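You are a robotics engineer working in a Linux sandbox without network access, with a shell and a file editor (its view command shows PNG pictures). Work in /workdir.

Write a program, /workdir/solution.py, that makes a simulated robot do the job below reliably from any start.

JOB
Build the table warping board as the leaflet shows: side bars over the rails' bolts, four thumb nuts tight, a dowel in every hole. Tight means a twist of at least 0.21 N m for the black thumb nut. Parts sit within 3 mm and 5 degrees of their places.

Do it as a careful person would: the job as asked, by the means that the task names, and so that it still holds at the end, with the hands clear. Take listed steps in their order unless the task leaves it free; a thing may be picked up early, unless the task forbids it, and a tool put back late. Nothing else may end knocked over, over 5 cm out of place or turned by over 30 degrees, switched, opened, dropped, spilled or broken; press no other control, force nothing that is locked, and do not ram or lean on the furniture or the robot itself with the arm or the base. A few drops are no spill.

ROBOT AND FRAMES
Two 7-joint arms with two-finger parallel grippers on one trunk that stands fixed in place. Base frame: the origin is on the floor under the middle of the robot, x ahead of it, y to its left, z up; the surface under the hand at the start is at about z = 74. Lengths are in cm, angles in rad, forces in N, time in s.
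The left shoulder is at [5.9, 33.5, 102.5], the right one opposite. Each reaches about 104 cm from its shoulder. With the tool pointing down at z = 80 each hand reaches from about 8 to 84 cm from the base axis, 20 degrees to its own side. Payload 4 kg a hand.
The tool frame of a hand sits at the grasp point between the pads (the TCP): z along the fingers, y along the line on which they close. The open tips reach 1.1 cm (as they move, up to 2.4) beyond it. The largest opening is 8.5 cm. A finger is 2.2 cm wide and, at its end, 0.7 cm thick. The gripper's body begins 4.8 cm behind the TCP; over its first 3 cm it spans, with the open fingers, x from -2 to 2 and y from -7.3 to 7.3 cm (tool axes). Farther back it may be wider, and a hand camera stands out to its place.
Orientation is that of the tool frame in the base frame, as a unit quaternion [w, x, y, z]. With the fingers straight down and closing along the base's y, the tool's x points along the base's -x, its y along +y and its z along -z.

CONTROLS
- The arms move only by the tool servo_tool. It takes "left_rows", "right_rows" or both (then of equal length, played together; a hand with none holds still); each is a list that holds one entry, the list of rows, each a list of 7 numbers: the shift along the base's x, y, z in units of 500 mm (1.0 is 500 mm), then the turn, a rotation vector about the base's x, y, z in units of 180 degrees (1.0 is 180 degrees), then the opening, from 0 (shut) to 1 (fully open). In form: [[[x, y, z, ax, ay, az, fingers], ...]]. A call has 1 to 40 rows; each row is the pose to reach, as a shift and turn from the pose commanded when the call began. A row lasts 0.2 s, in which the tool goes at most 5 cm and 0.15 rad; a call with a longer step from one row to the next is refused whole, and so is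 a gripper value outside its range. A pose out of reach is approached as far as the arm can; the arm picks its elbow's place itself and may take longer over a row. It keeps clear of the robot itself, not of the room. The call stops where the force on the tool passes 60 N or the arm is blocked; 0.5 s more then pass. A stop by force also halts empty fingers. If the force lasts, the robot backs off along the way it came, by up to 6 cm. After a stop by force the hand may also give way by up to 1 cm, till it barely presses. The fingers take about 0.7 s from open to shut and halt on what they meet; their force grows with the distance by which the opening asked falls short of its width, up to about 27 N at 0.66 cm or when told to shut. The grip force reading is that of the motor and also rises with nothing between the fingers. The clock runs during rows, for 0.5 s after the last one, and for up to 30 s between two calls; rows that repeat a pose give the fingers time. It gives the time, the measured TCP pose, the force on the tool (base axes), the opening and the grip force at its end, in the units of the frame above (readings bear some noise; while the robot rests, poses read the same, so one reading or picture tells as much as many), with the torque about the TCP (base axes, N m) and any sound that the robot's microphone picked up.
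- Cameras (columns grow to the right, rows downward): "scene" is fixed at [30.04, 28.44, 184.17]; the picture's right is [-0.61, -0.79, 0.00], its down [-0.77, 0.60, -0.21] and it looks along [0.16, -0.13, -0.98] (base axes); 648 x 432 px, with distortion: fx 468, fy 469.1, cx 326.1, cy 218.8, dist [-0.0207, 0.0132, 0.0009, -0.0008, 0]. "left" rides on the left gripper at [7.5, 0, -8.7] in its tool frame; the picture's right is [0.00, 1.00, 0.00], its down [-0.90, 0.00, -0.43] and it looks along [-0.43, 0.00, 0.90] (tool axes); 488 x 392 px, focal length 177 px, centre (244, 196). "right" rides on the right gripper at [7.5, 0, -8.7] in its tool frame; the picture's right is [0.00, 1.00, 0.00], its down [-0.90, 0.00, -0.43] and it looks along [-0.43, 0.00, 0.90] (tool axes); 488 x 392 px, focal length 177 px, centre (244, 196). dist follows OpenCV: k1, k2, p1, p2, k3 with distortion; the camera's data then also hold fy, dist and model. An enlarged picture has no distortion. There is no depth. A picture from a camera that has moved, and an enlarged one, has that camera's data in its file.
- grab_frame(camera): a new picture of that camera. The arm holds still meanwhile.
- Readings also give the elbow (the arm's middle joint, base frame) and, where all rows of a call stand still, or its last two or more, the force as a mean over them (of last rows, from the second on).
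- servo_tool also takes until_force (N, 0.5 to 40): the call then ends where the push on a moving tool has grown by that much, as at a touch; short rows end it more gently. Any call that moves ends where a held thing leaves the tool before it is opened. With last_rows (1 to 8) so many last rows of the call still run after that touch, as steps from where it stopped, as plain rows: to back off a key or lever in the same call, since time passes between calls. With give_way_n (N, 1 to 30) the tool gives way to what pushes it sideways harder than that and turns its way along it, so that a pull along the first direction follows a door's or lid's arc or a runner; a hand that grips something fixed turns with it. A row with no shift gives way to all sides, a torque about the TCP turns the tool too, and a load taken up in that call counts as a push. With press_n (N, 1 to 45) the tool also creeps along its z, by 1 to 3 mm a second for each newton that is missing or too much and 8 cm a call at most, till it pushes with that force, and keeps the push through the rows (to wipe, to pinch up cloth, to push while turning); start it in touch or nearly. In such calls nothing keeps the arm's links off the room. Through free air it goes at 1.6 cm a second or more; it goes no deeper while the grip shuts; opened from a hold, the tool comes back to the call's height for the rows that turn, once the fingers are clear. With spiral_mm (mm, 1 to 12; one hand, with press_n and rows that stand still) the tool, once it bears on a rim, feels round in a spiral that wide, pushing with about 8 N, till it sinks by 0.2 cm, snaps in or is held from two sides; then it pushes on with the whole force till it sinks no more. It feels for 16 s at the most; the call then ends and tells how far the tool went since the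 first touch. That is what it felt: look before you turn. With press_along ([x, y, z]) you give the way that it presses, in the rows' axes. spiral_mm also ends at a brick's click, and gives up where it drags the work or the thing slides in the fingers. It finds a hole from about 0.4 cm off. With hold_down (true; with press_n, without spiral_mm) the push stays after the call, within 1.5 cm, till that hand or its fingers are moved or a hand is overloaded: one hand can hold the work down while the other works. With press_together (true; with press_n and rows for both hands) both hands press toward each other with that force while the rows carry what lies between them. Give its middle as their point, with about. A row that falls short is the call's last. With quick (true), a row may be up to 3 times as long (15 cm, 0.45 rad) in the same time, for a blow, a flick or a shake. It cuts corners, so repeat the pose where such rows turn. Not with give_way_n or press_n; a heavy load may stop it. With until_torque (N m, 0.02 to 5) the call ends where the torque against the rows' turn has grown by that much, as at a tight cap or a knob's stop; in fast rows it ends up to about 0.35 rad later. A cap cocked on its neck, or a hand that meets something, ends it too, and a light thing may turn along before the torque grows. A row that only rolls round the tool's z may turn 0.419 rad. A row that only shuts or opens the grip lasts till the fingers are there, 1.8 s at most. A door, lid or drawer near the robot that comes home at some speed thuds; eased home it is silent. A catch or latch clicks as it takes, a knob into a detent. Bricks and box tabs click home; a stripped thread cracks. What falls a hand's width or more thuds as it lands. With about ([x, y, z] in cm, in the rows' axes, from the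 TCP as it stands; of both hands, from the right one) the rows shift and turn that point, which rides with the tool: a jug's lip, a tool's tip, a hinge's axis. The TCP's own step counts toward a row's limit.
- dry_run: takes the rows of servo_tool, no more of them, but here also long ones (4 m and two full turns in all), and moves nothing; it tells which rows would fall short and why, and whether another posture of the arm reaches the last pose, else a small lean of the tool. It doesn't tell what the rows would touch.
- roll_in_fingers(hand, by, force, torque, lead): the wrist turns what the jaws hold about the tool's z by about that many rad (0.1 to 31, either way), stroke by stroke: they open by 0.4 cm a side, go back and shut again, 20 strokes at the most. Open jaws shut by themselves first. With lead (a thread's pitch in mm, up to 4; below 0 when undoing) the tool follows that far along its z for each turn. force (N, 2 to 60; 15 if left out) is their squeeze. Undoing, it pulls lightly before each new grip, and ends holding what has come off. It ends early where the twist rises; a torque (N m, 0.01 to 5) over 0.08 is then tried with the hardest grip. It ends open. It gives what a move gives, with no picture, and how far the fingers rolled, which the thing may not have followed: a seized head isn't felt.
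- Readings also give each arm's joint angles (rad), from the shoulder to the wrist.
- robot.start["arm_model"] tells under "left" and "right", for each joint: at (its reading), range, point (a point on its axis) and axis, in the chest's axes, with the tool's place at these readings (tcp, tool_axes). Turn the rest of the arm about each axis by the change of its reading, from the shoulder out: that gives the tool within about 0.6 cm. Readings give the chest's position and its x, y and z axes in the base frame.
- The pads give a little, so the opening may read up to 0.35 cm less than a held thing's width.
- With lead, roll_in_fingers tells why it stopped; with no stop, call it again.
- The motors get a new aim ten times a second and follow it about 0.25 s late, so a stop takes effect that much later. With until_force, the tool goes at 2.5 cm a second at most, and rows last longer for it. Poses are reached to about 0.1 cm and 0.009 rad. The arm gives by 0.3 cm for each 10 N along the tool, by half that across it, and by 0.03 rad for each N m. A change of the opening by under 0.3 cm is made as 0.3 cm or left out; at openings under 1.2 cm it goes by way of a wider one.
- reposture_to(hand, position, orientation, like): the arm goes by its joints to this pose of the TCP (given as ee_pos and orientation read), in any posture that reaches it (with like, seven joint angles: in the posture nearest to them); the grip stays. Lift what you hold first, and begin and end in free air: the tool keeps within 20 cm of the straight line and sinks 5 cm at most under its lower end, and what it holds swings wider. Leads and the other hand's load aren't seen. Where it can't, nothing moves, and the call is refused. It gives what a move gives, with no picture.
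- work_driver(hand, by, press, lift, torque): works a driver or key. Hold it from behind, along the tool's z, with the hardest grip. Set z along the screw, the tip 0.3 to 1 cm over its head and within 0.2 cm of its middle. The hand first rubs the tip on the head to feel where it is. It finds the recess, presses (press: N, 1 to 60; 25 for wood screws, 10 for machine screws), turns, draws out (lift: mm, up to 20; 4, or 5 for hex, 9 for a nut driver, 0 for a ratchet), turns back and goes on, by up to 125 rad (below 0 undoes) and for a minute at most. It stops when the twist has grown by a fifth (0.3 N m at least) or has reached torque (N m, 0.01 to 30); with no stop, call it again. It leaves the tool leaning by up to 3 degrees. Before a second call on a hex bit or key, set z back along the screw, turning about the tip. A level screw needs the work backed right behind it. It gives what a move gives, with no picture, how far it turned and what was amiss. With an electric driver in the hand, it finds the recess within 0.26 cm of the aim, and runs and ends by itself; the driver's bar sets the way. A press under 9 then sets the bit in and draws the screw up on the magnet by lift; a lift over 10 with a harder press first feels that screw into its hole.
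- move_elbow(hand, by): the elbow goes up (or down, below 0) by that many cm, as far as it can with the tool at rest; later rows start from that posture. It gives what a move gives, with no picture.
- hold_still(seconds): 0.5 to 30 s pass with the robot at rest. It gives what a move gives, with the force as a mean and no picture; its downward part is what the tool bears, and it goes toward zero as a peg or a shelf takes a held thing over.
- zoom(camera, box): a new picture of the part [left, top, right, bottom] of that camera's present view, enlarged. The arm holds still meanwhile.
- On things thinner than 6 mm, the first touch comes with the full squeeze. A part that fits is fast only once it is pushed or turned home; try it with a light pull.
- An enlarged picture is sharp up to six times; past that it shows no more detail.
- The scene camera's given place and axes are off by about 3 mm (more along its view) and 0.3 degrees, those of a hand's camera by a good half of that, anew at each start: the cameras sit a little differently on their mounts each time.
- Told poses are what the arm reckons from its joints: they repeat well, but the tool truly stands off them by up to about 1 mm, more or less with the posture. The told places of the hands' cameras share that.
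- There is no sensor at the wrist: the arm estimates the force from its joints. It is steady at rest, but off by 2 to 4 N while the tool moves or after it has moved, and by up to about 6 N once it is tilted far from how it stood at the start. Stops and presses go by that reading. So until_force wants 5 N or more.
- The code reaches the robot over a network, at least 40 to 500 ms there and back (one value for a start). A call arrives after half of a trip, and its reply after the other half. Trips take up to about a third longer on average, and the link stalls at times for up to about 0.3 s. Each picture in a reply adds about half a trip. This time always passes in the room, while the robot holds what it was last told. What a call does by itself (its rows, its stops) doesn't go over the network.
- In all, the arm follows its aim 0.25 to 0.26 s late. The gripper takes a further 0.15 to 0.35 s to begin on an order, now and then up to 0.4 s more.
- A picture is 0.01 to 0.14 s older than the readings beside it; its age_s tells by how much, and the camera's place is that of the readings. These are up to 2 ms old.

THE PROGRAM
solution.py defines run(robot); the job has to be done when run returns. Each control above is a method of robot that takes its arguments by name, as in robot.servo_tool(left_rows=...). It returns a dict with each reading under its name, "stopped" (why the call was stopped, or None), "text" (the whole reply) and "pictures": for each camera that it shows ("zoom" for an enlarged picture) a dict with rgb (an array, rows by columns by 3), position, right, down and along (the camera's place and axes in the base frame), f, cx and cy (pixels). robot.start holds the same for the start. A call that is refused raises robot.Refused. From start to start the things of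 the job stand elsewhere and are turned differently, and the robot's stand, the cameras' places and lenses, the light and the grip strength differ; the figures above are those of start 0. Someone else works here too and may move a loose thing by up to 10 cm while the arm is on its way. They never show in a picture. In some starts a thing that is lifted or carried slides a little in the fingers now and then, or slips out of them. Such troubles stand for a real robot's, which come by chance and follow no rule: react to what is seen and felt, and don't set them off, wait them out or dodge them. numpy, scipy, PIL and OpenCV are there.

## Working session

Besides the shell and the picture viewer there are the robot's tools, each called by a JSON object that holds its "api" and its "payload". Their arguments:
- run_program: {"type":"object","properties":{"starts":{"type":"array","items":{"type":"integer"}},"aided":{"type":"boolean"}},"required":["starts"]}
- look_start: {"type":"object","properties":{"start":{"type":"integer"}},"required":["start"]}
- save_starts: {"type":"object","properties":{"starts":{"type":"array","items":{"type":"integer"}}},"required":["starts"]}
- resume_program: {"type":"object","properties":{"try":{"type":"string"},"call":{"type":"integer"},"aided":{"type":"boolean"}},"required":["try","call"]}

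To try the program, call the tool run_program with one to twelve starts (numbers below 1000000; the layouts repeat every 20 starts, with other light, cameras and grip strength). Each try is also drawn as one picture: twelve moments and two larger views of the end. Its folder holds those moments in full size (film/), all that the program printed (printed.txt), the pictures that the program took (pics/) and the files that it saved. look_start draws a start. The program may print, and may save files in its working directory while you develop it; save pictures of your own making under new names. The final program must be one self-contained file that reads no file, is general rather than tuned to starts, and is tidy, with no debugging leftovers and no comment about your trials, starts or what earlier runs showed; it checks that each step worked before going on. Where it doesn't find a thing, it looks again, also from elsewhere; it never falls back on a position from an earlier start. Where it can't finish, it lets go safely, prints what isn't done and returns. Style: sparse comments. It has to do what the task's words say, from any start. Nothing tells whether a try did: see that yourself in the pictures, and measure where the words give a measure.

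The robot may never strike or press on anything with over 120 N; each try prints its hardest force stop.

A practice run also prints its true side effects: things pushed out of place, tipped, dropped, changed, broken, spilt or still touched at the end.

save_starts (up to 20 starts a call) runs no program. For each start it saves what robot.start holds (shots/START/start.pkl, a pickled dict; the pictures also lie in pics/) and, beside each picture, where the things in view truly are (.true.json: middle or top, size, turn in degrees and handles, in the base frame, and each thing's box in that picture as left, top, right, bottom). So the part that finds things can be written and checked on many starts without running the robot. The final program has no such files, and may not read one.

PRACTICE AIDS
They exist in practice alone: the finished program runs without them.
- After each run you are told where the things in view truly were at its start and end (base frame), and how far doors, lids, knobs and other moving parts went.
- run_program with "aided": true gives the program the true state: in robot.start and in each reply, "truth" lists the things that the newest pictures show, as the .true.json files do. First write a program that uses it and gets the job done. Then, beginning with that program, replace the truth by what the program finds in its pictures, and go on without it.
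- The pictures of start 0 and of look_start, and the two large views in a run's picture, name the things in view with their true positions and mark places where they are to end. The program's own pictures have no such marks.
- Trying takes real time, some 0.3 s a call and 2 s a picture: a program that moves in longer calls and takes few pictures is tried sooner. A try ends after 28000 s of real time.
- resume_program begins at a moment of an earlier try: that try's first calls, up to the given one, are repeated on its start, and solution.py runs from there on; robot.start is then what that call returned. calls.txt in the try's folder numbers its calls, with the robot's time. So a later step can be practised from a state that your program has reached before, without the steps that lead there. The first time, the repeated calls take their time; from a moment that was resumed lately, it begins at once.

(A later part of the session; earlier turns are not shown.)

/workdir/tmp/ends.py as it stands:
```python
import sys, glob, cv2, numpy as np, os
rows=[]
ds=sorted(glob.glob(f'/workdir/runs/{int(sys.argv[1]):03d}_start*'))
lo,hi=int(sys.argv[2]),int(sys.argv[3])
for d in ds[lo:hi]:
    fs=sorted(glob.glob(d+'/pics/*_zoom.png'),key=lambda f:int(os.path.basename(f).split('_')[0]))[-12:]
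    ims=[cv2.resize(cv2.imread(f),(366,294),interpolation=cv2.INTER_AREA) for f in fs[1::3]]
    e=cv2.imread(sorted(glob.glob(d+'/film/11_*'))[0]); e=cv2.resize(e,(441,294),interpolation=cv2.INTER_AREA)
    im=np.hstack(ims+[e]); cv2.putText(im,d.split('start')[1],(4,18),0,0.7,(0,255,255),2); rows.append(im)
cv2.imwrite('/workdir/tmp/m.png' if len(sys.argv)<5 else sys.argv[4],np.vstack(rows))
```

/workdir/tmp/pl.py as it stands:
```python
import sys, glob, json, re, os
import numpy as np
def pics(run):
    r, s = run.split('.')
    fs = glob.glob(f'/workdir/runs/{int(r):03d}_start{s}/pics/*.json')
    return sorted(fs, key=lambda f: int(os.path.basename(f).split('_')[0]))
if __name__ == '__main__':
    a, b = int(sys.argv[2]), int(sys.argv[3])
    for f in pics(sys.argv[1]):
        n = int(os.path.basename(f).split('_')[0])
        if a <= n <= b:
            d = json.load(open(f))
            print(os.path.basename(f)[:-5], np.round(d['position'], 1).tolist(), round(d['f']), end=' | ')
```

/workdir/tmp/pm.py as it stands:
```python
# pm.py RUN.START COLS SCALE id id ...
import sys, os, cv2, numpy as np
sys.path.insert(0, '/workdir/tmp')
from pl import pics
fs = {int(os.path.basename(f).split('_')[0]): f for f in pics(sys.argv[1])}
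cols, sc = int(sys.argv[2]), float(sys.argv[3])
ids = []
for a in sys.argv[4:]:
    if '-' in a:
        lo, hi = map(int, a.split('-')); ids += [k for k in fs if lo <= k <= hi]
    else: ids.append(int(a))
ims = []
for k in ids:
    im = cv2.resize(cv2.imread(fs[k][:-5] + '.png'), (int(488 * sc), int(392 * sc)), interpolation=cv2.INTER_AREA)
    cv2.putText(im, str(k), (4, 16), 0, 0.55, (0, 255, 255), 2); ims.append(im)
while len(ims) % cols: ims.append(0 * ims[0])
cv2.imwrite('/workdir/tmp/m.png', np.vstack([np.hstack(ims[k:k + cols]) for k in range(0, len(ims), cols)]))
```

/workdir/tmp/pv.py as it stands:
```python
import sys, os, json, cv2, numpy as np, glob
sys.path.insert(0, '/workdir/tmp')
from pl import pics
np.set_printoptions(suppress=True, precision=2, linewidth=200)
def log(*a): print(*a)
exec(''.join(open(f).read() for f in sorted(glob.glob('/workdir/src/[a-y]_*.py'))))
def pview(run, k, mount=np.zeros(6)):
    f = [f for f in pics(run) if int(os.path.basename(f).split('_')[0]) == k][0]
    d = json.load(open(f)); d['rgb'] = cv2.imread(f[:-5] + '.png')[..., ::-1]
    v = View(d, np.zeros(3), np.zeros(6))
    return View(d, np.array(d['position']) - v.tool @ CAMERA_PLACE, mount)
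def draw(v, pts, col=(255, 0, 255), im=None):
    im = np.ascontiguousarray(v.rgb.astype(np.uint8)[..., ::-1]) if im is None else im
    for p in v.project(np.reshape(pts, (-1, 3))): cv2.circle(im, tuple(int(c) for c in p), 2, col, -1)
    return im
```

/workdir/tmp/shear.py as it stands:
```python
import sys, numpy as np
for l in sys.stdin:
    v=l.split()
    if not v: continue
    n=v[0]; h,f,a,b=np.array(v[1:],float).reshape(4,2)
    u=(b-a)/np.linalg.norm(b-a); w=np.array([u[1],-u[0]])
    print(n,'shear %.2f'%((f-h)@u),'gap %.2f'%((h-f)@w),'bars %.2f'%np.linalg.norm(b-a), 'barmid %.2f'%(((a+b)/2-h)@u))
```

```bash
cd /workdir && python3 tmp/pm.py 59.1003 6 0.6 179 181 182 184 187 197 && cp tmp/m.png tmp/m2.png && python3 tmp/pm.py 59.1004 6 0.6 326 347 351 385 387 401 && python3 -c "
import cv2,numpy as np
a,b=cv2.imread('tmp/m2.png'),cv2.imread('tmp/m.png');w=min(a.shape[1],b.shape[1]);cv2.imwrite('tmp/m.png',np.vstack([a[:,:w],b[:,:w]]))"; sed -n 316,345p runs/059_start1004/calls.txt | paste - - - - -; python3 tmp/pl.py 59.1005 60 150 | tr '|' '\n' | cut -c1-70 | paste - - - - | cut -c1-200
```

```text
316 1139.3 s roll_in_fingers	317 1143.1 s servo_tool	318 1164.7 s roll_in_fingers	319 1168.7 s servo_tool	320 1187.6 s roll_in_fingers
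321 1191.9 s servo_tool	322 1217.0 s roll_in_fingers	323 1219.7 s servo_tool	324 1223.0 s servo_tool	325 1223.5 s zoom
326 1224.3 s zoom	327 1225.1 s zoom	328 1225.9 s zoom	329 1228.4 s servo_tool	330 1229.0 s zoom
331 1233.3 s servo_tool	332 1233.9 s zoom	333 1236.5 s servo_tool	334 1237.0 s zoom	335 1240.8 s servo_tool
336 1243.0 s servo_tool	337 1244.1 s servo_tool	338 1283.9 s roll_in_fingers	339 1287.3 s servo_tool	340 1320.9 s roll_in_fingers
341 1324.9 s servo_tool	342 1337.4 s roll_in_fingers	343 1339.2 s servo_tool	344 1342.7 s servo_tool	345 1343.1 s zoom
064_zoom [54.0, 15.0, 88.1] 290 	 073_zoom [60.1, 22.5, 101.3] 295 	 075_zoom [42.8, 55.0, 101.9] 294 	 078_zoom [50.0, 48.4, 89.5] 369 
 084_zoom [30.1, 15.1, 88.2] 290 	 096_zoom [46.1, 22.5, 112.4] 352 	 098_zoom [43.3, 62.1, 102.2] 368 	 101_zoom [50.4, 55.5, 89.5] 368 
 109_zoom [42.4, 51.3, 101.3] 368 	 111_left [51.5, 45.0, 116.9] 177 	 114_zoom [42.3, 54.6, 101.8] 367 	 116_zoom [49.5, 48.2, 89.5] 368 
 122_zoom [49.7, 6.4, 91.0] 291 	 132_zoom [46.1, 22.5, 112.4] 351 	 134_zoom [43.9, 69.1, 102.1] 368 	 136_zoom [50.9, 62.4, 89.6] 371 
 142_zoom [49.6, 38.5, 90.9] 291 	 		
```

View /workdir/tmp/m.png

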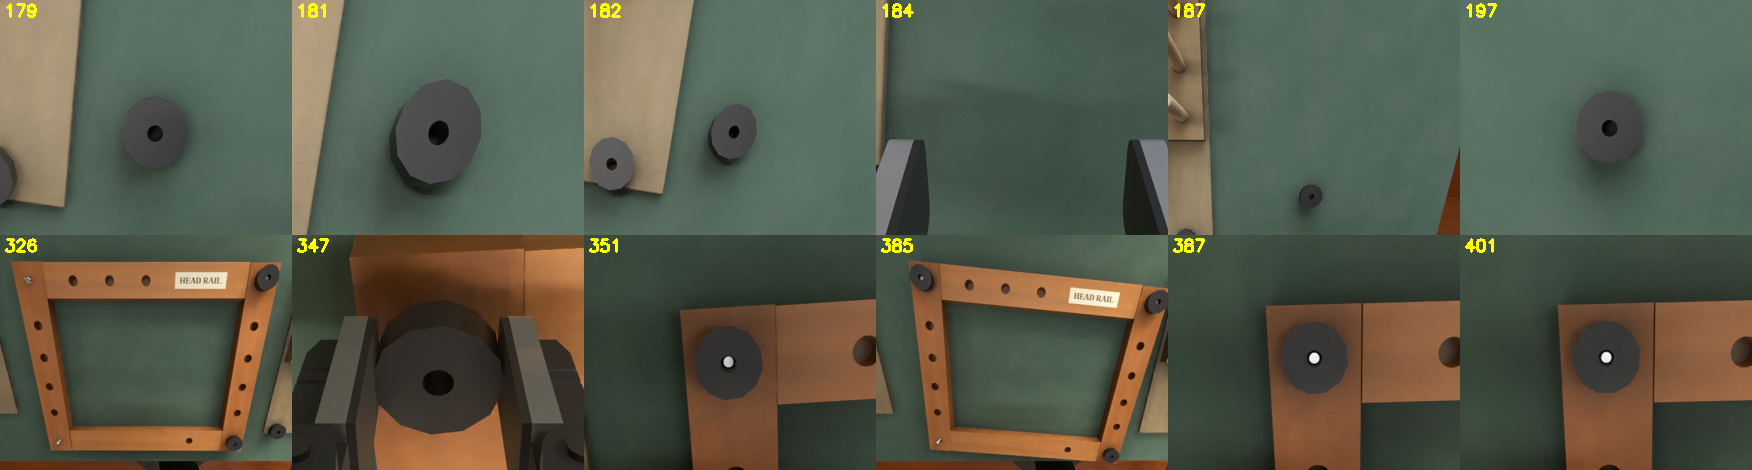

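{"api": "run_program", "payload": {"starts": [1010,1011,1012,1013,1014,1015,1016,1017,1018,1019], "aided": false}}

```text
start 1010: the program ran to its end; ended at 1774 s after 680 calls; force stops 0; side effects: none; picture: runs/060_start1010/film.png
truly, at the start (base frame, cm): head rail middle [50.3, 15.7, 75.7], turned -86.0 degrees; foot rail middle [42.2, 42.0, 76.3], turned 5.0 degrees; side bar middle [41.5, 49.0, 75.8], turned -85.0 degrees; side bar middle [40.1, 59.0, 75.8], turned 89.0 degrees; birch dowel middle [39.5, -10.7, 80.3], turned -90.0 degrees; birch dowel middle [39.5, -15.2, 80.3], turned -90.0 degrees; birch dowel middle [39.5, -19.7, 80.3], turned -90.0 degrees; birch dowel middle [39.5, -24.2, 80.3], turned -90.0 degrees; birch dowel middle [44.0, -10.7, 80.3], turned -90.0 degrees; birch dowel middle [44.0, -15.2, 80.3], turned -90.0 degrees; birch dowel middle [44.0, -19.7, 80.3], turned -90.0 degrees; birch dowel middle [44.0, -24.2, 80.3], turned -90.0 degrees; birch dowel middle [48.5, -10.7, 80.3], turned -90.0 degrees; birch dowel middle [48.5, -15.2, 80.3], turned -90.0 degrees; birch dowel middle [48.5, -19.7, 80.3], turned -90.0 degrees; birch dowel middle [48.5, -24.2, 80.3], turned -90.0 degrees
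truly, at the end (base frame, cm): head rail middle [50.4, 15.7, 75.7], turned -86.0 degrees; foot rail middle [26.5, 14.1, 75.7], turned -87.0 degrees; side bar middle [39.4, -1.1, 75.2], turned -86.0 degrees; side bar middle [37.4, 30.9, 75.2], turned 94.0 degrees; birch dowel middle [50.3, 15.6, 80.1], turned -76.0 degrees; birch dowel middle [26.9, 6.1, 80.1], turned -58.0 degrees; birch dowel middle [39.6, 31.0, 80.1], turned -37.0 degrees; birch dowel middle [32.8, -1.6, 80.1], turned -55.0 degrees; birch dowel middle [50.0, 20.7, 80.1], turned -56.0 degrees; birch dowel middle [30.8, 30.4, 80.1], turned -47.0 degrees; birch dowel middle [44.0, 31.3, 80.1], turned -38.0 degrees; birch dowel middle [41.6, -1.0, 80.1], turned -61.0 degrees; birch dowel middle [49.7, 25.7, 80.1], turned -54.0 degrees; birch dowel middle [35.2, 30.7, 80.1], turned -44.0 degrees; birch dowel middle [37.2, -1.3, 80.1], turned -60.0 degrees; birch dowel middle [45.9, -0.7, 80.1], turned -62.0 degrees
Done: the frame.
Done: the thumb nuts.
Done: the dowels.

start 1011: the program ran to its end; ended at 1888 s after 720 calls; force stops 0; side effects: none; picture: runs/060_start1011/film.png
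truly, at the start (base frame, cm): head rail middle [50.0, 16.6, 75.7], turned -91.0 degrees; foot rail middle [36.7, 46.0, 76.3], turned -8.0 degrees; side bar middle [37.7, 53.0, 75.8], turned -98.0 degrees; side bar middle [35.9, 60.8, 75.8], turned 81.0 degrees; birch dowel middle [39.5, -5.7, 80.3], turned -90.0 degrees; birch dowel middle [39.5, -10.2, 80.3], turned -90.0 degrees; birch dowel middle [39.5, -14.7, 80.3], turned -90.0 degrees; birch dowel middle [39.5, -19.2, 80.3], turned -90.0 degrees; birch dowel middle [44.0, -5.7, 80.3], turned -90.0 degrees; birch dowel middle [44.0, -10.2, 80.3], turned -90.0 degrees; birch dowel middle [44.0, -14.7, 80.3], turned -90.0 degrees; birch dowel middle [44.0, -19.2, 80.3], turned -90.0 degrees; birch dowel middle [48.5, -5.7, 80.3], turned -90.0 degrees; birch dowel middle [48.5, -10.2, 80.3], turned -90.0 degrees; birch dowel middle [48.5, -14.7, 80.3], turned -90.0 degrees; birch dowel middle [48.5, -19.2, 80.3], turned -90.0 degrees
truly, at the end (base frame, cm): head rail middle [54.3, 19.0, 75.7], turned -93.0 degrees; foot rail middle [30.4, 20.0, 75.7], turned -93.0 degrees; side bar middle [41.6, 3.6, 75.2], turned -92.0 degrees; side bar middle [43.0, 35.5, 75.2], turned 88.0 degrees; birch dowel middle [54.2, 19.0, 80.1], turned -57.0 degrees; birch dowel middle [30.0, 12.0, 80.1], turned -62.0 degrees; birch dowel middle [40.8, 35.6, 80.1], turned -31.0 degrees; birch dowel middle [39.4, 3.7, 80.1], turned -65.0 degrees; birch dowel middle [54.4, 24.0, 80.1], turned -55.0 degrees; birch dowel middle [45.2, 35.4, 80.1], turned -38.0 degrees; birch dowel middle [36.4, 35.7, 80.1], turned -34.0 degrees; birch dowel middle [43.8, 3.5, 80.1], turned -66.0 degrees; birch dowel middle [54.7, 29.0, 80.1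], turned -53.0 degrees; birch dowel middle [49.6, 35.2, 80.1], turned -42.0 degrees; birch dowel middle [35.0, 3.8, 80.1], turned -61.0 degrees; birch dowel middle [48.2, 3.3, 80.1], turned -67.0 degrees
Done: the frame.
Done: the thumb nuts.
Done: the dowels.

start 1012: the program ran to its end; ended at 1723 s after 666 calls; force stops 0; side effects: none; picture: runs/060_start1012/film.png
truly, at the start (base frame, cm): head rail middle [55.4, 12.7, 75.7], turned -94.0 degrees; foot rail middle [43.3, 37.1, 76.3], turned -4.0 degrees; side bar middle [43.8, 44.1, 75.8], turned -94.0 degrees; side bar middle [44.3, 51.1, 75.8], turned -94.0 degrees; birch dowel middle [46.0, -15.0, 80.3], turned -90.0 degrees; birch dowel middle [46.0, -19.5, 80.3], turned -90.0 degrees; birch dowel middle [46.0, -24.0, 80.3], turned -90.0 degrees; birch dowel middle [46.0, -28.5, 80.3], turned -90.0 degrees; birch dowel middle [50.5, -15.0, 80.3], turned -90.0 degrees; birch dowel middle [50.5, -19.5, 80.3], turned -90.0 degrees; birch dowel middle [50.5, -24.0, 80.3], turned -90.0 degrees; birch dowel middle [50.5, -28.5, 80.3], turned -90.0 degrees; birch dowel middle [55.0, -15.0, 80.3], turned -90.0 degrees; birch dowel middle [55.0, -19.5, 80.3], turned -90.0 degrees; birch dowel middle [55.0, -24.0, 80.3], turned -90.0 degrees; birch dowel middle [55.0, -28.5, 80.3], turned -90.0 degrees
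truly, at the end (base frame, cm): head rail middle [54.4, 11.4, 75.7], turned -90.0 degrees; foot rail middle [30.4, 11.4, 75.7], turned -90.0 degrees; side bar middle [42.3, -4.6, 75.2], turned -90.0 degrees; side bar middle [42.4, 27.4, 75.2], turned -90.0 degrees; birch dowel middle [54.4, 16.4, 80.1], turned -59.0 degrees; birch dowel middle [30.4, 3.4, 80.1], turned -53.0 degrees; birch dowel middle [40.2, 27.4, 80.1], turned -43.0 degrees; birch dowel middle [44.5, -4.6, 80.1], turned -61.0 degrees; birch dowel middle [54.4, 21.4, 80.1], turned -56.0 degrees; birch dowel middle [49.0, 27.5, 80.1], turned -48.0 degrees; birch dowel middle [35.8, 27.3, 80.1], turned -38.0 degrees; birch dowel middle [40.1, -4.7, 80.1], turned -57.0 degrees; birch dowel middle [54.4, 11.4, 80.1], turned -68.0 degrees; birch dowel middle [44.7, 27.4, 80.1], turned -49.0 degrees; birch dowel middle [48.9, -4.6, 80.1], turned -67.0 degrees; birch dowel middle [35.7, -4.7, 80.1], turned -53.0 degrees
Done: the frame.
Done: the thumb nuts.
Done: the dowels.

start 1013: the program ran to its end; ended at 1945 s after 769 calls; force stops 0; side effects: none; picture: runs/060_start1013/film.png
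truly, at the start (base frame, cm): head rail middle [50.5, 11.8, 75.7], turned -91.0 degrees; foot rail middle [45.0, 42.8, 76.3], turned -4.0 degrees; side bar middle [45.6, 49.8, 75.8], turned -94.0 degrees; side bar middle [46.1, 56.7, 75.8], turned -94.0 degrees; birch dowel middle [39.5, -10.7, 80.3], turned -90.0 degrees; birch dowel middle [39.5, -15.2, 80.3], turned -90.0 degrees; birch dowel middle [39.5, -19.7, 80.3], turned -90.0 degrees; birch dowel middle [39.5, -24.2, 80.3], turned -90.0 degrees; birch dowel middle [44.0, -10.7, 80.3], turned -90.0 degrees; birch dowel middle [44.0, -15.2, 80.3], turned -90.0 degrees; birch dowel middle [44.0, -19.7, 80.3], turned -90.0 degrees; birch dowel middle [44.0, -24.2, 80.3], turned -90.0 degrees; birch dowel middle [48.5, -10.7, 80.3], turned -90.0 degrees; birch dowel middle [48.5, -15.2, 80.3], turned -90.0 degrees; birch dowel middle [48.5, -19.7, 80.3], turned -90.0 degrees; birch dowel middle [48.5, -24.2, 80.3], turned -90.0 degrees
truly, at the end (base frame, cm): head rail middle [49.5, 14.6, 75.7], turned -90.0 degrees; foot rail middle [25.5, 14.3, 75.7], turned -90.0 degrees; side bar middle [37.5, -1.6, 75.2], turned -90.0 degrees; side bar middle [37.5, 30.5, 75.2], turned -89.0 degrees; birch dowel middle [49.4, 14.5, 80.1], turned -77.0 degrees; birch dowel middle [25.5, 6.3, 80.1], turned -56.0 degrees; birch dowel middle [39.7, 30.4, 80.1], turned -37.0 degrees; birch dowel middle [30.9, -1.6, 80.1], turned -53.0 degrees; birch dowel middle [49.4, 19.5, 80.1], turned -70.0 degrees; birch dowel middle [30.9, 30.4, 80.1], turned -51.0 degrees; birch dowel middle [44.1, 30.5, 80.1], turned -40.0 degrees; birch dowel middle [39.7, -1.6, 80.1], turned -60.0 degrees; birch dowel middle [49.4, 24.6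, 80.1], turned -56.0 degrees; birch dowel middle [35.3, 30.4, 80.1], turned -46.0 degrees; birch dowel middle [35.3, -1.6, 80.1], turned -60.0 degrees; birch dowel middle [44.1, -1.6, 80.1], turned -62.0 degrees
Done: the frame.
Trying again: the load is not in the fingers.
Done: the thumb nuts.
Trying again: the dowel cannot be made out in the fingers.
Done: the dowels.

start 1014: the program ran to its end; ended at 1750 s after 681 calls; force stops 0; side effects: none; picture: runs/060_start1014/film.png
truly, at the start (base frame, cm): head rail middle [54.8, 25.5, 75.7], turned -87.0 degrees; foot rail middle [44.7, 50.0, 76.3], turned 179.0 degrees; side bar middle [42.5, 58.4, 75.8], turned -87.0 degrees; side bar middle [42.2, 65.4, 75.8], turned -87.0 degrees; birch dowel middle [44.5, -0.7, 80.3], turned -90.0 degrees; birch dowel middle [44.5, -5.2, 80.3], turned -90.0 degrees; birch dowel middle [44.5, -9.7, 80.3], turned -90.0 degrees; birch dowel middle [44.5, -14.2, 80.3], turned -90.0 degrees; birch dowel middle [49.0, -0.7, 80.3], turned -90.0 degrees; birch dowel middle [49.0, -5.2, 80.3], turned -90.0 degrees; birch dowel middle [49.0, -9.7, 80.3], turned -90.0 degrees; birch dowel middle [49.0, -14.2, 80.3], turned -90.0 degrees; birch dowel middle [53.5, -0.7, 80.3], turned -90.0 degrees; birch dowel middle [53.5, -5.2, 80.3], turned -90.0 degrees; birch dowel middle [53.5, -9.7, 80.3], turned -90.0 degrees; birch dowel middle [53.5, -14.2, 80.3], turned -90.0 degrees
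truly, at the end (base frame, cm): head rail middle [54.8, 25.3, 75.7], turned -88.0 degrees; foot rail middle [30.9, 24.2, 75.7], turned -88.0 degrees; side bar middle [43.5, 8.8, 75.2], turned -87.0 degrees; side bar middle [42.2, 40.7, 75.2], turned -87.0 degrees; birch dowel middle [54.8, 25.3, 80.1], turned -58.0 degrees; birch dowel middle [31.2, 16.2, 80.1], turned -63.0 degrees; birch dowel middle [40.0, 40.6, 80.1], turned -30.0 degrees; birch dowel middle [45.7, 8.8, 80.1], turned -70.0 degrees; birch dowel middle [54.5, 30.3, 80.1], turned -56.0 degrees; birch dowel middle [48.7, 41.0, 80.1], turned -39.0 degrees; birch dowel middle [41.3, 8.7, 80.1], turned -64.0 degrees; birch dowel middle [54.3, 35.3, 80.1], turned -52.0 degrees; birch dowel middle [44.4, 40.8, 80.1], turned -44.0 degrees; birch dowel middle [50.1, 9.1, 80.1], turned -73.0 degrees; birch dowel middle [36.9, 8.4, 80.1], turned -58.0 degrees; black thumb nut middle [30.3, 40.2, 77.1], turned -45.0 degrees
Done: the frame.
Done: the thumb nuts.
Done: the dowels.

start 1015: the program ran to its end; ended at 2031 s after 746 calls; force stops 0; side effects: none; picture: runs/060_start1015/film.png
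truly, at the start (base frame, cm): head rail middle [49.1, 22.1, 75.7], turned -93.0 degrees; foot rail middle [44.7, 49.0, 76.3], turned 2.0 degrees; side bar middle [44.4, 56.0, 75.8], turned -88.0 degrees; side bar middle [44.2, 63.0, 75.8], turned -88.0 degrees; birch dowel middle [39.5, -5.7, 80.3], turned -90.0 degrees; birch dowel middle [39.5, -10.2, 80.3], turned -90.0 degrees; birch dowel middle [39.5, -14.7, 80.3], turned -90.0 degrees; birch dowel middle [39.5, -19.2, 80.3], turned -90.0 degrees; birch dowel middle [44.0, -5.7, 80.3], turned -90.0 degrees; birch dowel middle [44.0, -10.2, 80.3], turned -90.0 degrees; birch dowel middle [44.0, -14.7, 80.3], turned -90.0 degrees; birch dowel middle [44.0, -19.2, 80.3], turned -90.0 degrees; birch dowel middle [48.5, -5.7, 80.3], turned -90.0 degrees; birch dowel middle [48.5, -10.2, 80.3], turned -90.0 degrees; birch dowel middle [48.5, -14.7, 80.3], turned -90.0 degrees; birch dowel middle [48.5, -19.2, 80.3], turned -90.0 degrees
truly, at the end (base frame, cm): head rail middle [54.1, 23.8, 75.7], turned -91.0 degrees; foot rail middle [30.1, 24.3, 75.7], turned -91.0 degrees; side bar middle [41.7, 8.1, 75.2], turned -91.0 degrees; side bar middle [42.5, 40.1, 75.2], turned -91.0 degrees; birch dowel middle [54.0, 23.8, 80.1], turned -51.0 degrees; birch dowel middle [29.9, 16.3, 80.1], turned -60.0 degrees; birch dowel middle [35.0, 8.3, 80.1], turned -65.0 degrees; birch dowel middle [54.1, 28.8, 80.1], turned -26.0 degrees; birch dowel middle [35.8, 40.2, 80.1], turned -27.0 degrees; birch dowel middle [49.0, 40.0, 80.1], turned -29.0 degrees; birch dowel middle [54.2, 33.8, 80.1], turned 12.0 degrees; birch dowel middle [40.2, 40.1, 80.1], turned -17.0 degrees; birch dowel middle [44.6, 40.0, 80.1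], turned -31.0 degrees; birch dowel middle [48.2, 8.0, 80.1], turned -63.0 degrees; black thumb nut middle [54.4, 39.8, 77.1], turned 86.0 degrees; black thumb nut middle [30.5, 40.3, 77.1], turned -38.0 degrees
Done: the frame.
Done: the thumb nuts.
Trying again: the load is not in the fingers.
Done: the dowels.

start 1016: the program ran to its end; ended at 1860 s after 725 calls; force stops 0; side effects: none; picture: runs/060_start1016/film.png
truly, at the start (base frame, cm): head rail middle [49.3, 16.8, 75.7], turned -88.0 degrees; foot rail middle [38.9, 41.7, 76.3], turned 1.0 degrees; side bar middle [38.7, 48.7, 75.8], turned -89.0 degrees; side bar middle [38.5, 55.7, 75.8], turned -89.0 degrees; birch dowel middle [39.5, -10.7, 80.3], turned -90.0 degrees; birch dowel middle [39.5, -15.2, 80.3], turned -90.0 degrees; birch dowel middle [39.5, -19.7, 80.3], turned -90.0 degrees; birch dowel middle [39.5, -24.2, 80.3], turned -90.0 degrees; birch dowel middle [44.0, -10.7, 80.3], turned -90.0 degrees; birch dowel middle [44.0, -15.2, 80.3], turned -90.0 degrees; birch dowel middle [44.0, -19.7, 80.3], turned -90.0 degrees; birch dowel middle [44.0, -24.2, 80.3], turned -90.0 degrees; birch dowel middle [48.5, -10.7, 80.3], turned -90.0 degrees; birch dowel middle [48.5, -15.2, 80.3], turned -90.0 degrees; birch dowel middle [48.5, -19.7, 80.3], turned -90.0 degrees; birch dowel middle [48.5, -24.2, 80.3], turned -90.0 degrees
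truly, at the end (base frame, cm): head rail middle [49.3, 16.5, 75.7], turned -90.0 degrees; foot rail middle [25.3, 16.4, 75.7], turned -90.0 degrees; side bar middle [37.3, 0.4, 75.2], turned -90.0 degrees; side bar middle [37.2, 32.5, 75.2], turned -90.0 degrees; birch dowel middle [49.2, 16.4, 80.1], turned -75.0 degrees; birch dowel middle [25.3, 8.3, 80.1], turned -54.0 degrees; birch dowel middle [39.4, 32.5, 80.1], turned -34.0 degrees; birch dowel middle [30.7, 0.4, 80.1], turned -51.0 degrees; birch dowel middle [49.2, 21.5, 80.1], turned -56.0 degrees; birch dowel middle [30.6, 32.4, 80.1], turned -40.0 degrees; birch dowel middle [43.8, 32.5, 80.1], turned -37.0 degrees; birch dowel middle [39.5, 0.4, 80.1], turned -58.0 degrees; birch dowel middle [49.2, 26.5, 80.1], turned -53.0 degrees; birch dowel middle [35.0, 32.5, 80.1], turned -43.0 degrees; birch dowel middle [35.1, 0.4, 80.1], turned -57.0 degrees; birch dowel middle [43.9, 0.5, 80.1], turned -60.0 degrees
Done: the frame.
Done: the thumb nuts.
Done: the dowels.

start 1017: the program ran to its end; ended at 1780 s after 701 calls; force stops 0; side effects: none; picture: runs/060_start1017/film.png
truly, at the start (base frame, cm): head rail middle [54.6, 21.9, 75.7], turned -89.0 degrees; foot rail middle [43.1, 46.7, 76.3], turned -2.0 degrees; side bar middle [43.3, 53.7, 75.8], turned -92.0 degrees; side bar middle [43.6, 60.7, 75.8], turned -92.0 degrees; birch dowel middle [45.6, -7.2, 80.3], turned -82.0 degrees; birch dowel middle [46.3, -11.6, 80.3], turned -82.0 degrees; birch dowel middle [46.9, -16.1, 80.3], turned -82.0 degrees; birch dowel middle [47.6, -20.5, 80.3], turned -82.0 degrees; birch dowel middle [50.1, -6.5, 80.3], turned -82.0 degrees; birch dowel middle [50.7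, -11.0, 80.3], turned -82.0 degrees; birch dowel middle [51.4, -15.4, 80.3], turned -82.0 degrees; birch dowel middle [52.0, -19.9, 80.3], turned -82.0 degrees; birch dowel middle [54.5, -5.9, 80.3], turned -82.0 degrees; birch dowel middle [55.2, -10.3, 80.3], turned -82.0 degrees; birch dowel middle [55.8, -14.8, 80.3], turned -82.0 degrees; birch dowel middle [56.5, -19.3, 80.3], turned -82.0 degrees
truly, at the end (base frame, cm): head rail middle [54.9, 21.7, 75.7], turned -91.0 degrees; foot rail middle [30.9, 22.3, 75.7], turned -91.0 degrees; side bar middle [42.5, 6.1, 75.2], turned -91.0 degrees; side bar middle [43.3, 38.0, 75.2], turned -91.0 degrees; birch dowel middle [54.8, 21.7, 80.1], turned -49.0 degrees; birch dowel middle [30.7, 14.3, 80.1], turned -47.0 degrees; birch dowel middle [36.6, 38.1, 80.1], turned -23.0 degrees; birch dowel middle [40.3, 6.1, 80.1], turned -50.0 degrees; birch dowel middle [55.0, 26.8, 80.1], turned -47.0 degrees; birch dowel middle [45.4, 37.9, 80.1], turned -30.0 degrees; birch dowel middle [41.0, 38.0, 80.1], turned -27.0 degrees; birch dowel middle [44.7, 6.0, 80.1], turned -54.0 degrees; birch dowel middle [55.1, 31.7, 80.1], turned -44.0 degrees; birch dowel middle [49.8, 37.9, 80.1], turned -33.0 degrees; birch dowel middle [35.9, 6.2, 80.1], turned -49.0 degrees; birch dowel middle [49.1, 5.9, 80.1], turned -56.0 degrees
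Done: the frame.
Trying again: the thumb nut has moved.
Done: the thumb nuts.
Done: the dowels.

start 1018: the program ran to its end; ended at 2064 s after 719 calls; force stops 0; side effects: none; picture: runs/060_start1018/film.png
truly, at the start (base frame, cm): head rail middle [60.0, 27.5, 75.7], turned -83.0 degrees; foot rail middle [57.0, 53.5, 76.3], turned 2.0 degrees; side bar middle [56.7, 60.5, 75.8], turned -88.0 degrees; side bar middle [56.5, 67.5, 75.8], turned -88.0 degrees; birch dowel middle [51.2, -0.9, 80.3], turned -89.0 degrees; birch dowel middle [51.2, -5.4, 80.3], turned -89.0 degrees; birch dowel middle [51.2, -9.9, 80.3], turned -89.0 degrees; birch dowel middle [51.3, -14.4, 80.3], turned -89.0 degrees; birch dowel middle [55.7, -0.9, 80.3], turned -89.0 degrees; birch dowel middle [55.7, -5.4, 80.3], turned -89.0 degrees; birch dowel middle [55.7, -9.9, 80.3], turned -89.0 degrees; birch dowel middle [55.8, -14.4, 80.3], turned -89.0 degrees; birch dowel middle [60.2, -0.8, 80.3], turned -89.0 degrees; birch dowel middle [60.2, -5.3, 80.3], turned -89.0 degrees; birch dowel middle [60.2, -9.8, 80.3], turned -89.0 degrees; birch dowel middle [60.3, -14.3, 80.3], turned -89.0 degrees
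truly, at the end (base frame, cm): head rail middle [60.2, 27.3, 75.7], turned -84.0 degrees; foot rail middle [36.4, 25.0, 75.7], turned -84.0 degrees; side bar middle [49.9, 10.2, 75.2], turned -84.0 degrees; side bar middle [46.6, 42.1, 75.2], turned -84.0 degrees; birch dowel middle [60.2, 27.3, 80.1], turned -59.0 degrees; birch dowel middle [37.2, 17.0, 80.1], turned -63.0 degrees; birch dowel middle [48.8, 42.3, 80.1], turned -33.0 degrees; birch dowel middle [43.3, 9.5, 80.1], turned -62.0 degrees; birch dowel middle [59.6, 32.3, 80.1], turned -56.0 degrees; birch dowel middle [40.1, 41.5, 80.1], turned -40.0 degrees; birch dowel middle [53.2, 42.7, 80.1], turned -46.0 degrees; birch dowel middle [52.1, 10.4, 80.1], turned -67.0 degrees; birch dowel middle [59.1, 37.3, 80.1], turned -53.0 degrees; birch dowel middle [44.4, 41.9, 80.1], turned -41.0 degrees; birch dowel middle [47.7, 10.0, 80.1], turned -67.0 degrees; birch dowel middle [56.4, 10.9, 80.1], turned -67.0 degrees
Done: the frame.
Done: the thumb nuts.
Done: the dowels.

start 1019: the program ran to its end; ended at 1903 s after 697 calls; force stops 0; side effects: none; picture: runs/060_start1019/film.png
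truly, at the start (base frame, cm): head rail middle [48.2, 20.1, 75.7], turned 88.0 degrees; foot rail middle [46.4, 46.1, 76.3], turned 178.0 degrees; side bar middle [45.4, 53.9, 75.8], turned -90.0 degrees; side bar middle [40.0, 63.4, 75.8], turned 87.0 degrees; birch dowel middle [39.5, -5.7, 80.3], turned -90.0 degrees; birch dowel middle [39.5, -10.2, 80.3], turned -90.0 degrees; birch dowel middle [39.5, -14.7, 80.3], turned -90.0 degrees; birch dowel middle [39.5, -19.2, 80.3], turned -90.0 degrees; birch dowel middle [44.0, -5.7, 80.3], turned -90.0 degrees; birch dowel middle [44.0, -10.2, 80.3], turned -90.0 degrees; birch dowel middle [44.0, -14.7, 80.3], turned -90.0 degrees; birch dowel middle [44.0, -19.2, 80.3], turned -90.0 degrees; birch dowel middle [48.5, -5.7, 80.3], turned -90.0 degrees; birch dowel middle [48.5, -10.2, 80.3], turned -90.0 degrees; birch dowel middle [48.5, -14.7, 80.3], turned -90.0 degrees; birch dowel middle [48.5, -19.2, 80.3], turned -90.0 degrees
truly, at the end (base frame, cm): head rail middle [54.5, 19.8, 75.7], turned -89.0 degrees; foot rail middle [30.5, 19.6, 75.7], turned -90.0 degrees; side bar middle [42.6, 3.7, 75.2], turned -89.0 degrees; side bar middle [42.4, 35.7, 75.2], turned 91.0 degrees; birch dowel middle [54.5, 19.8, 80.1], turned -56.0 degrees; birch dowel middle [30.5, 11.6, 80.1], turned -63.0 degrees; birch dowel middle [36.0, 3.6, 80.1], turned -68.0 degrees; birch dowel middle [40.4, 3.6, 80.1], turned -66.0 degrees; birch dowel middle [54.4, 24.8, 80.1], turned -55.0 degrees; birch dowel middle [35.8, 35.6, 80.1], turned -37.0 degrees; birch dowel middle [44.6, 35.7, 80.1], turned -35.0 degrees; birch dowel middle [44.8, 3.7, 80.1], turned -66.0 degrees; birch dowel middle [54.4, 29.8, 80.1],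 turned -52.0 degrees; birch dowel middle [40.2, 35.6, 80.1], turned -41.0 degrees; birch dowel middle [49.0, 35.8, 80.1], turned -38.0 degrees; birch dowel middle [49.2, 3.7, 80.1], turned -67.0 degrees
Done: the frame.
Done: the thumb nuts.
Done: the dowels.
```

```bash
cd /workdir
python3 tmp/ends.py 60 0 5 tmp/m.png; python3 tmp/ends.py 60 5 10 tmp/m2.png
python3 tmp/shear.py <<'E'
1010 50.4 15.7 26.5 14.1 39.4 -1.1 37.4 30.9
1011 54.3 19.0 30.4 20.0 41.6 3.6 43.0 35.5
1012 54.4 11.4 30.4 11.4 42.3 -4.6 42.4 27.4
1013 49.5 14.6 25.5 14.3 37.5 -1.6 37.5 30.5
1014 54.8 25.3 30.9 24.2 43.5 8.8 42.2 40.7
1015 54.1 23.8 30.1 24.3 41.7 8.1 42.5 40.1
1016 49.3 16.5 25.3 16.4 37.3 0.4 37.2 32.5
1017 54.9 21.7 30.9 22.3 42.5 6.1 43.3 38.0
1018 60.2 27.3 36.4 25.0 49.9 10.2 46.6 42.1
1019 54.5 19.8 30.5 19.6 42.6 3.7 42.4 35.7
E
python3 tmp/fm.py <<'E'
60.1010 50.4 15.7 -86
60.1011 54.3 19.0 -93
60.1012 54.4 11.4 -90
60.1013 49.5 14.6 -90
60.1014 54.8 25.3 -88
60.1015 54.1 23.8 -91
60.1016 49.3 16.5 -90
60.1017 54.9 21.7 -91
60.1018 60.2 27.3 -84
60.1019 54.5 19.8 -89
E
```

```text
1010 shear -0.11 gap 23.95 bars 32.06 barmid -0.05
1011 shear -0.05 gap 23.92 bars 31.93 barmid 0.02
1012 shear -0.07 gap 24.00 bars 32.00 barmid -0.04
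1013 shear -0.30 gap 24.00 bars 32.10 barmid -0.15
1014 shear -0.13 gap 23.92 bars 31.93 barmid -0.06
1015 shear -0.10 gap 24.00 bars 32.01 barmid 0.00
1016 shear -0.03 gap 24.00 bars 32.10 barmid -0.01
1017 shear -0.00 gap 24.01 bars 31.91 barmid 0.05
1018 shear 0.16 gap 23.91 bars 32.07 barmid 0.09
1019 shear -0.05 gap 24.00 bars 32.00 barmid -0.02
60.1010 
60.1011 178:-0.15,0.01(-0.05,-0.23) 188:0.05,0.12(0.01,-0.01) 218:0.08,0.10(0.02,0.01) 286:0.16,0.03(0.25,0.09) 305:-0.06,0.11(0.03,-0.06) 307:-0.07,0.09(0.03,-0.08) 368:0.08,0.10(0.02,0.08) 424:0.08,0.08(0.02,0.11) 485:0.07,0.10(0.01,0.10)
60.1012 152:0.07,-0.03(0.06,0.10) 184:0.05,-0.03(0.05,0.10) 251:0.00,0.01(0.08,-0.01) 253:0.00,0.01(0.08,-0.01) 315:0.05,0.01(0.08,-0.02) 371:0.05,0.03(0.08,0.08) 431:0.05,0.02(0.08,0.09)
60.1013 161:0.11,-0.03(0.04,0.05) 189:0.09,-0.03(0.04,0.03) 251:0.03,-0.00(0.13,0.04) 271:0.06,0.04(0.14,0.01) 290:0.06,0.08(0.14,-0.04) 292:0.08,0.08(0.16,-0.03) 351:0.20,0.02(0.14,0.11) 373:0.22,0.04(0.13,0.14) 429:0.24,0.04(0.14,0.20) 493:0.21,0.02(0.14,0.16)
60.1014 153:0.09,-0.01(0.12,0.13) 182:0.09,-0.01(0.11,0.13) 250:0.13,0.02(0.21,0.09) 269:0.11,-0.09(0.05,0.18) 271:0.11,-0.10(0.06,0.17) 331:0.06,0.09(0.05,-0.00) 387:0.07,0.07(0.07,0.10) 451:0.06,0.08(0.05,0.11)
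60.1015 143:0.02,0.00(0.09,-0.07) 172:0.01,0.01(0.07,-0.08) 242:0.14,-0.03(0.21,0.08) 266:0.03,-0.11(-0.02,0.06) 268:0.03,-0.11(-0.02,0.06) 329:0.03,0.06(-0.02,-0.08) 386:0.03,0.05(-0.01,-0.02) 452:0.03,0.04(0.00,-0.01) 472:0.03,0.05(-0.01,-0.01)
60.1016 156:0.04,0.00(-0.03,0.09) 186:0.05,0.01(-0.02,0.10) 256:0.30,-0.09(0.24,0.33) 275:-0.07,0.07(0.02,-0.06) 277:-0.06,0.07(0.02,-0.04) 345:0.01,0.00(0.01,0.00) 406:0.01,-0.00(0.03,-0.05) 491:0.01,0.01(0.01,-0.05)
60.1017 131:0.18,-0.01(0.25,0.07) 142:0.00,0.01(0.11,0.04) 173:0.00,0.00(0.11,0.04) 239:0.21,0.01(0.31,0.15) 259:-0.09,-0.02(-0.01,-0.13) 261:-0.08,-0.02(-0.01,-0.12) 279:-0.09,-0.02(-0.01,-0.13) 347:0.02,0.05(-0.02,-0.03) 403:0.04,0.03(-0.00,0.05) 470:0.02,0.04(-0.01,0.05)
60.1018 187:-0.05,-0.02(-0.08,-0.01) 215:-0.03,-0.01(-0.07,-0.00) 282:0.06,0.02(0.16,0.00) 304:-0.07,-0.04(-0.08,-0.03) 306:-0.08,-0.04(-0.08,-0.04) 365:-0.16,0.08(-0.09,-0.26) 424:-0.15,0.09(-0.08,-0.22) 490:-0.15,0.08(-0.08,-0.23)
60.1019 183:0.03,-0.02(0.10,0.02) 212:0.04,-0.01(0.10,0.03) 279:-0.01,-0.02(0.05,-0.05) 281:-0.02,-0.02(0.04,-0.05) 344:-0.01,-0.03(0.05,-0.03) 401:0.00,-0.03(0.05,0.06) 468:0.01,-0.03(0.05,0.05)
```

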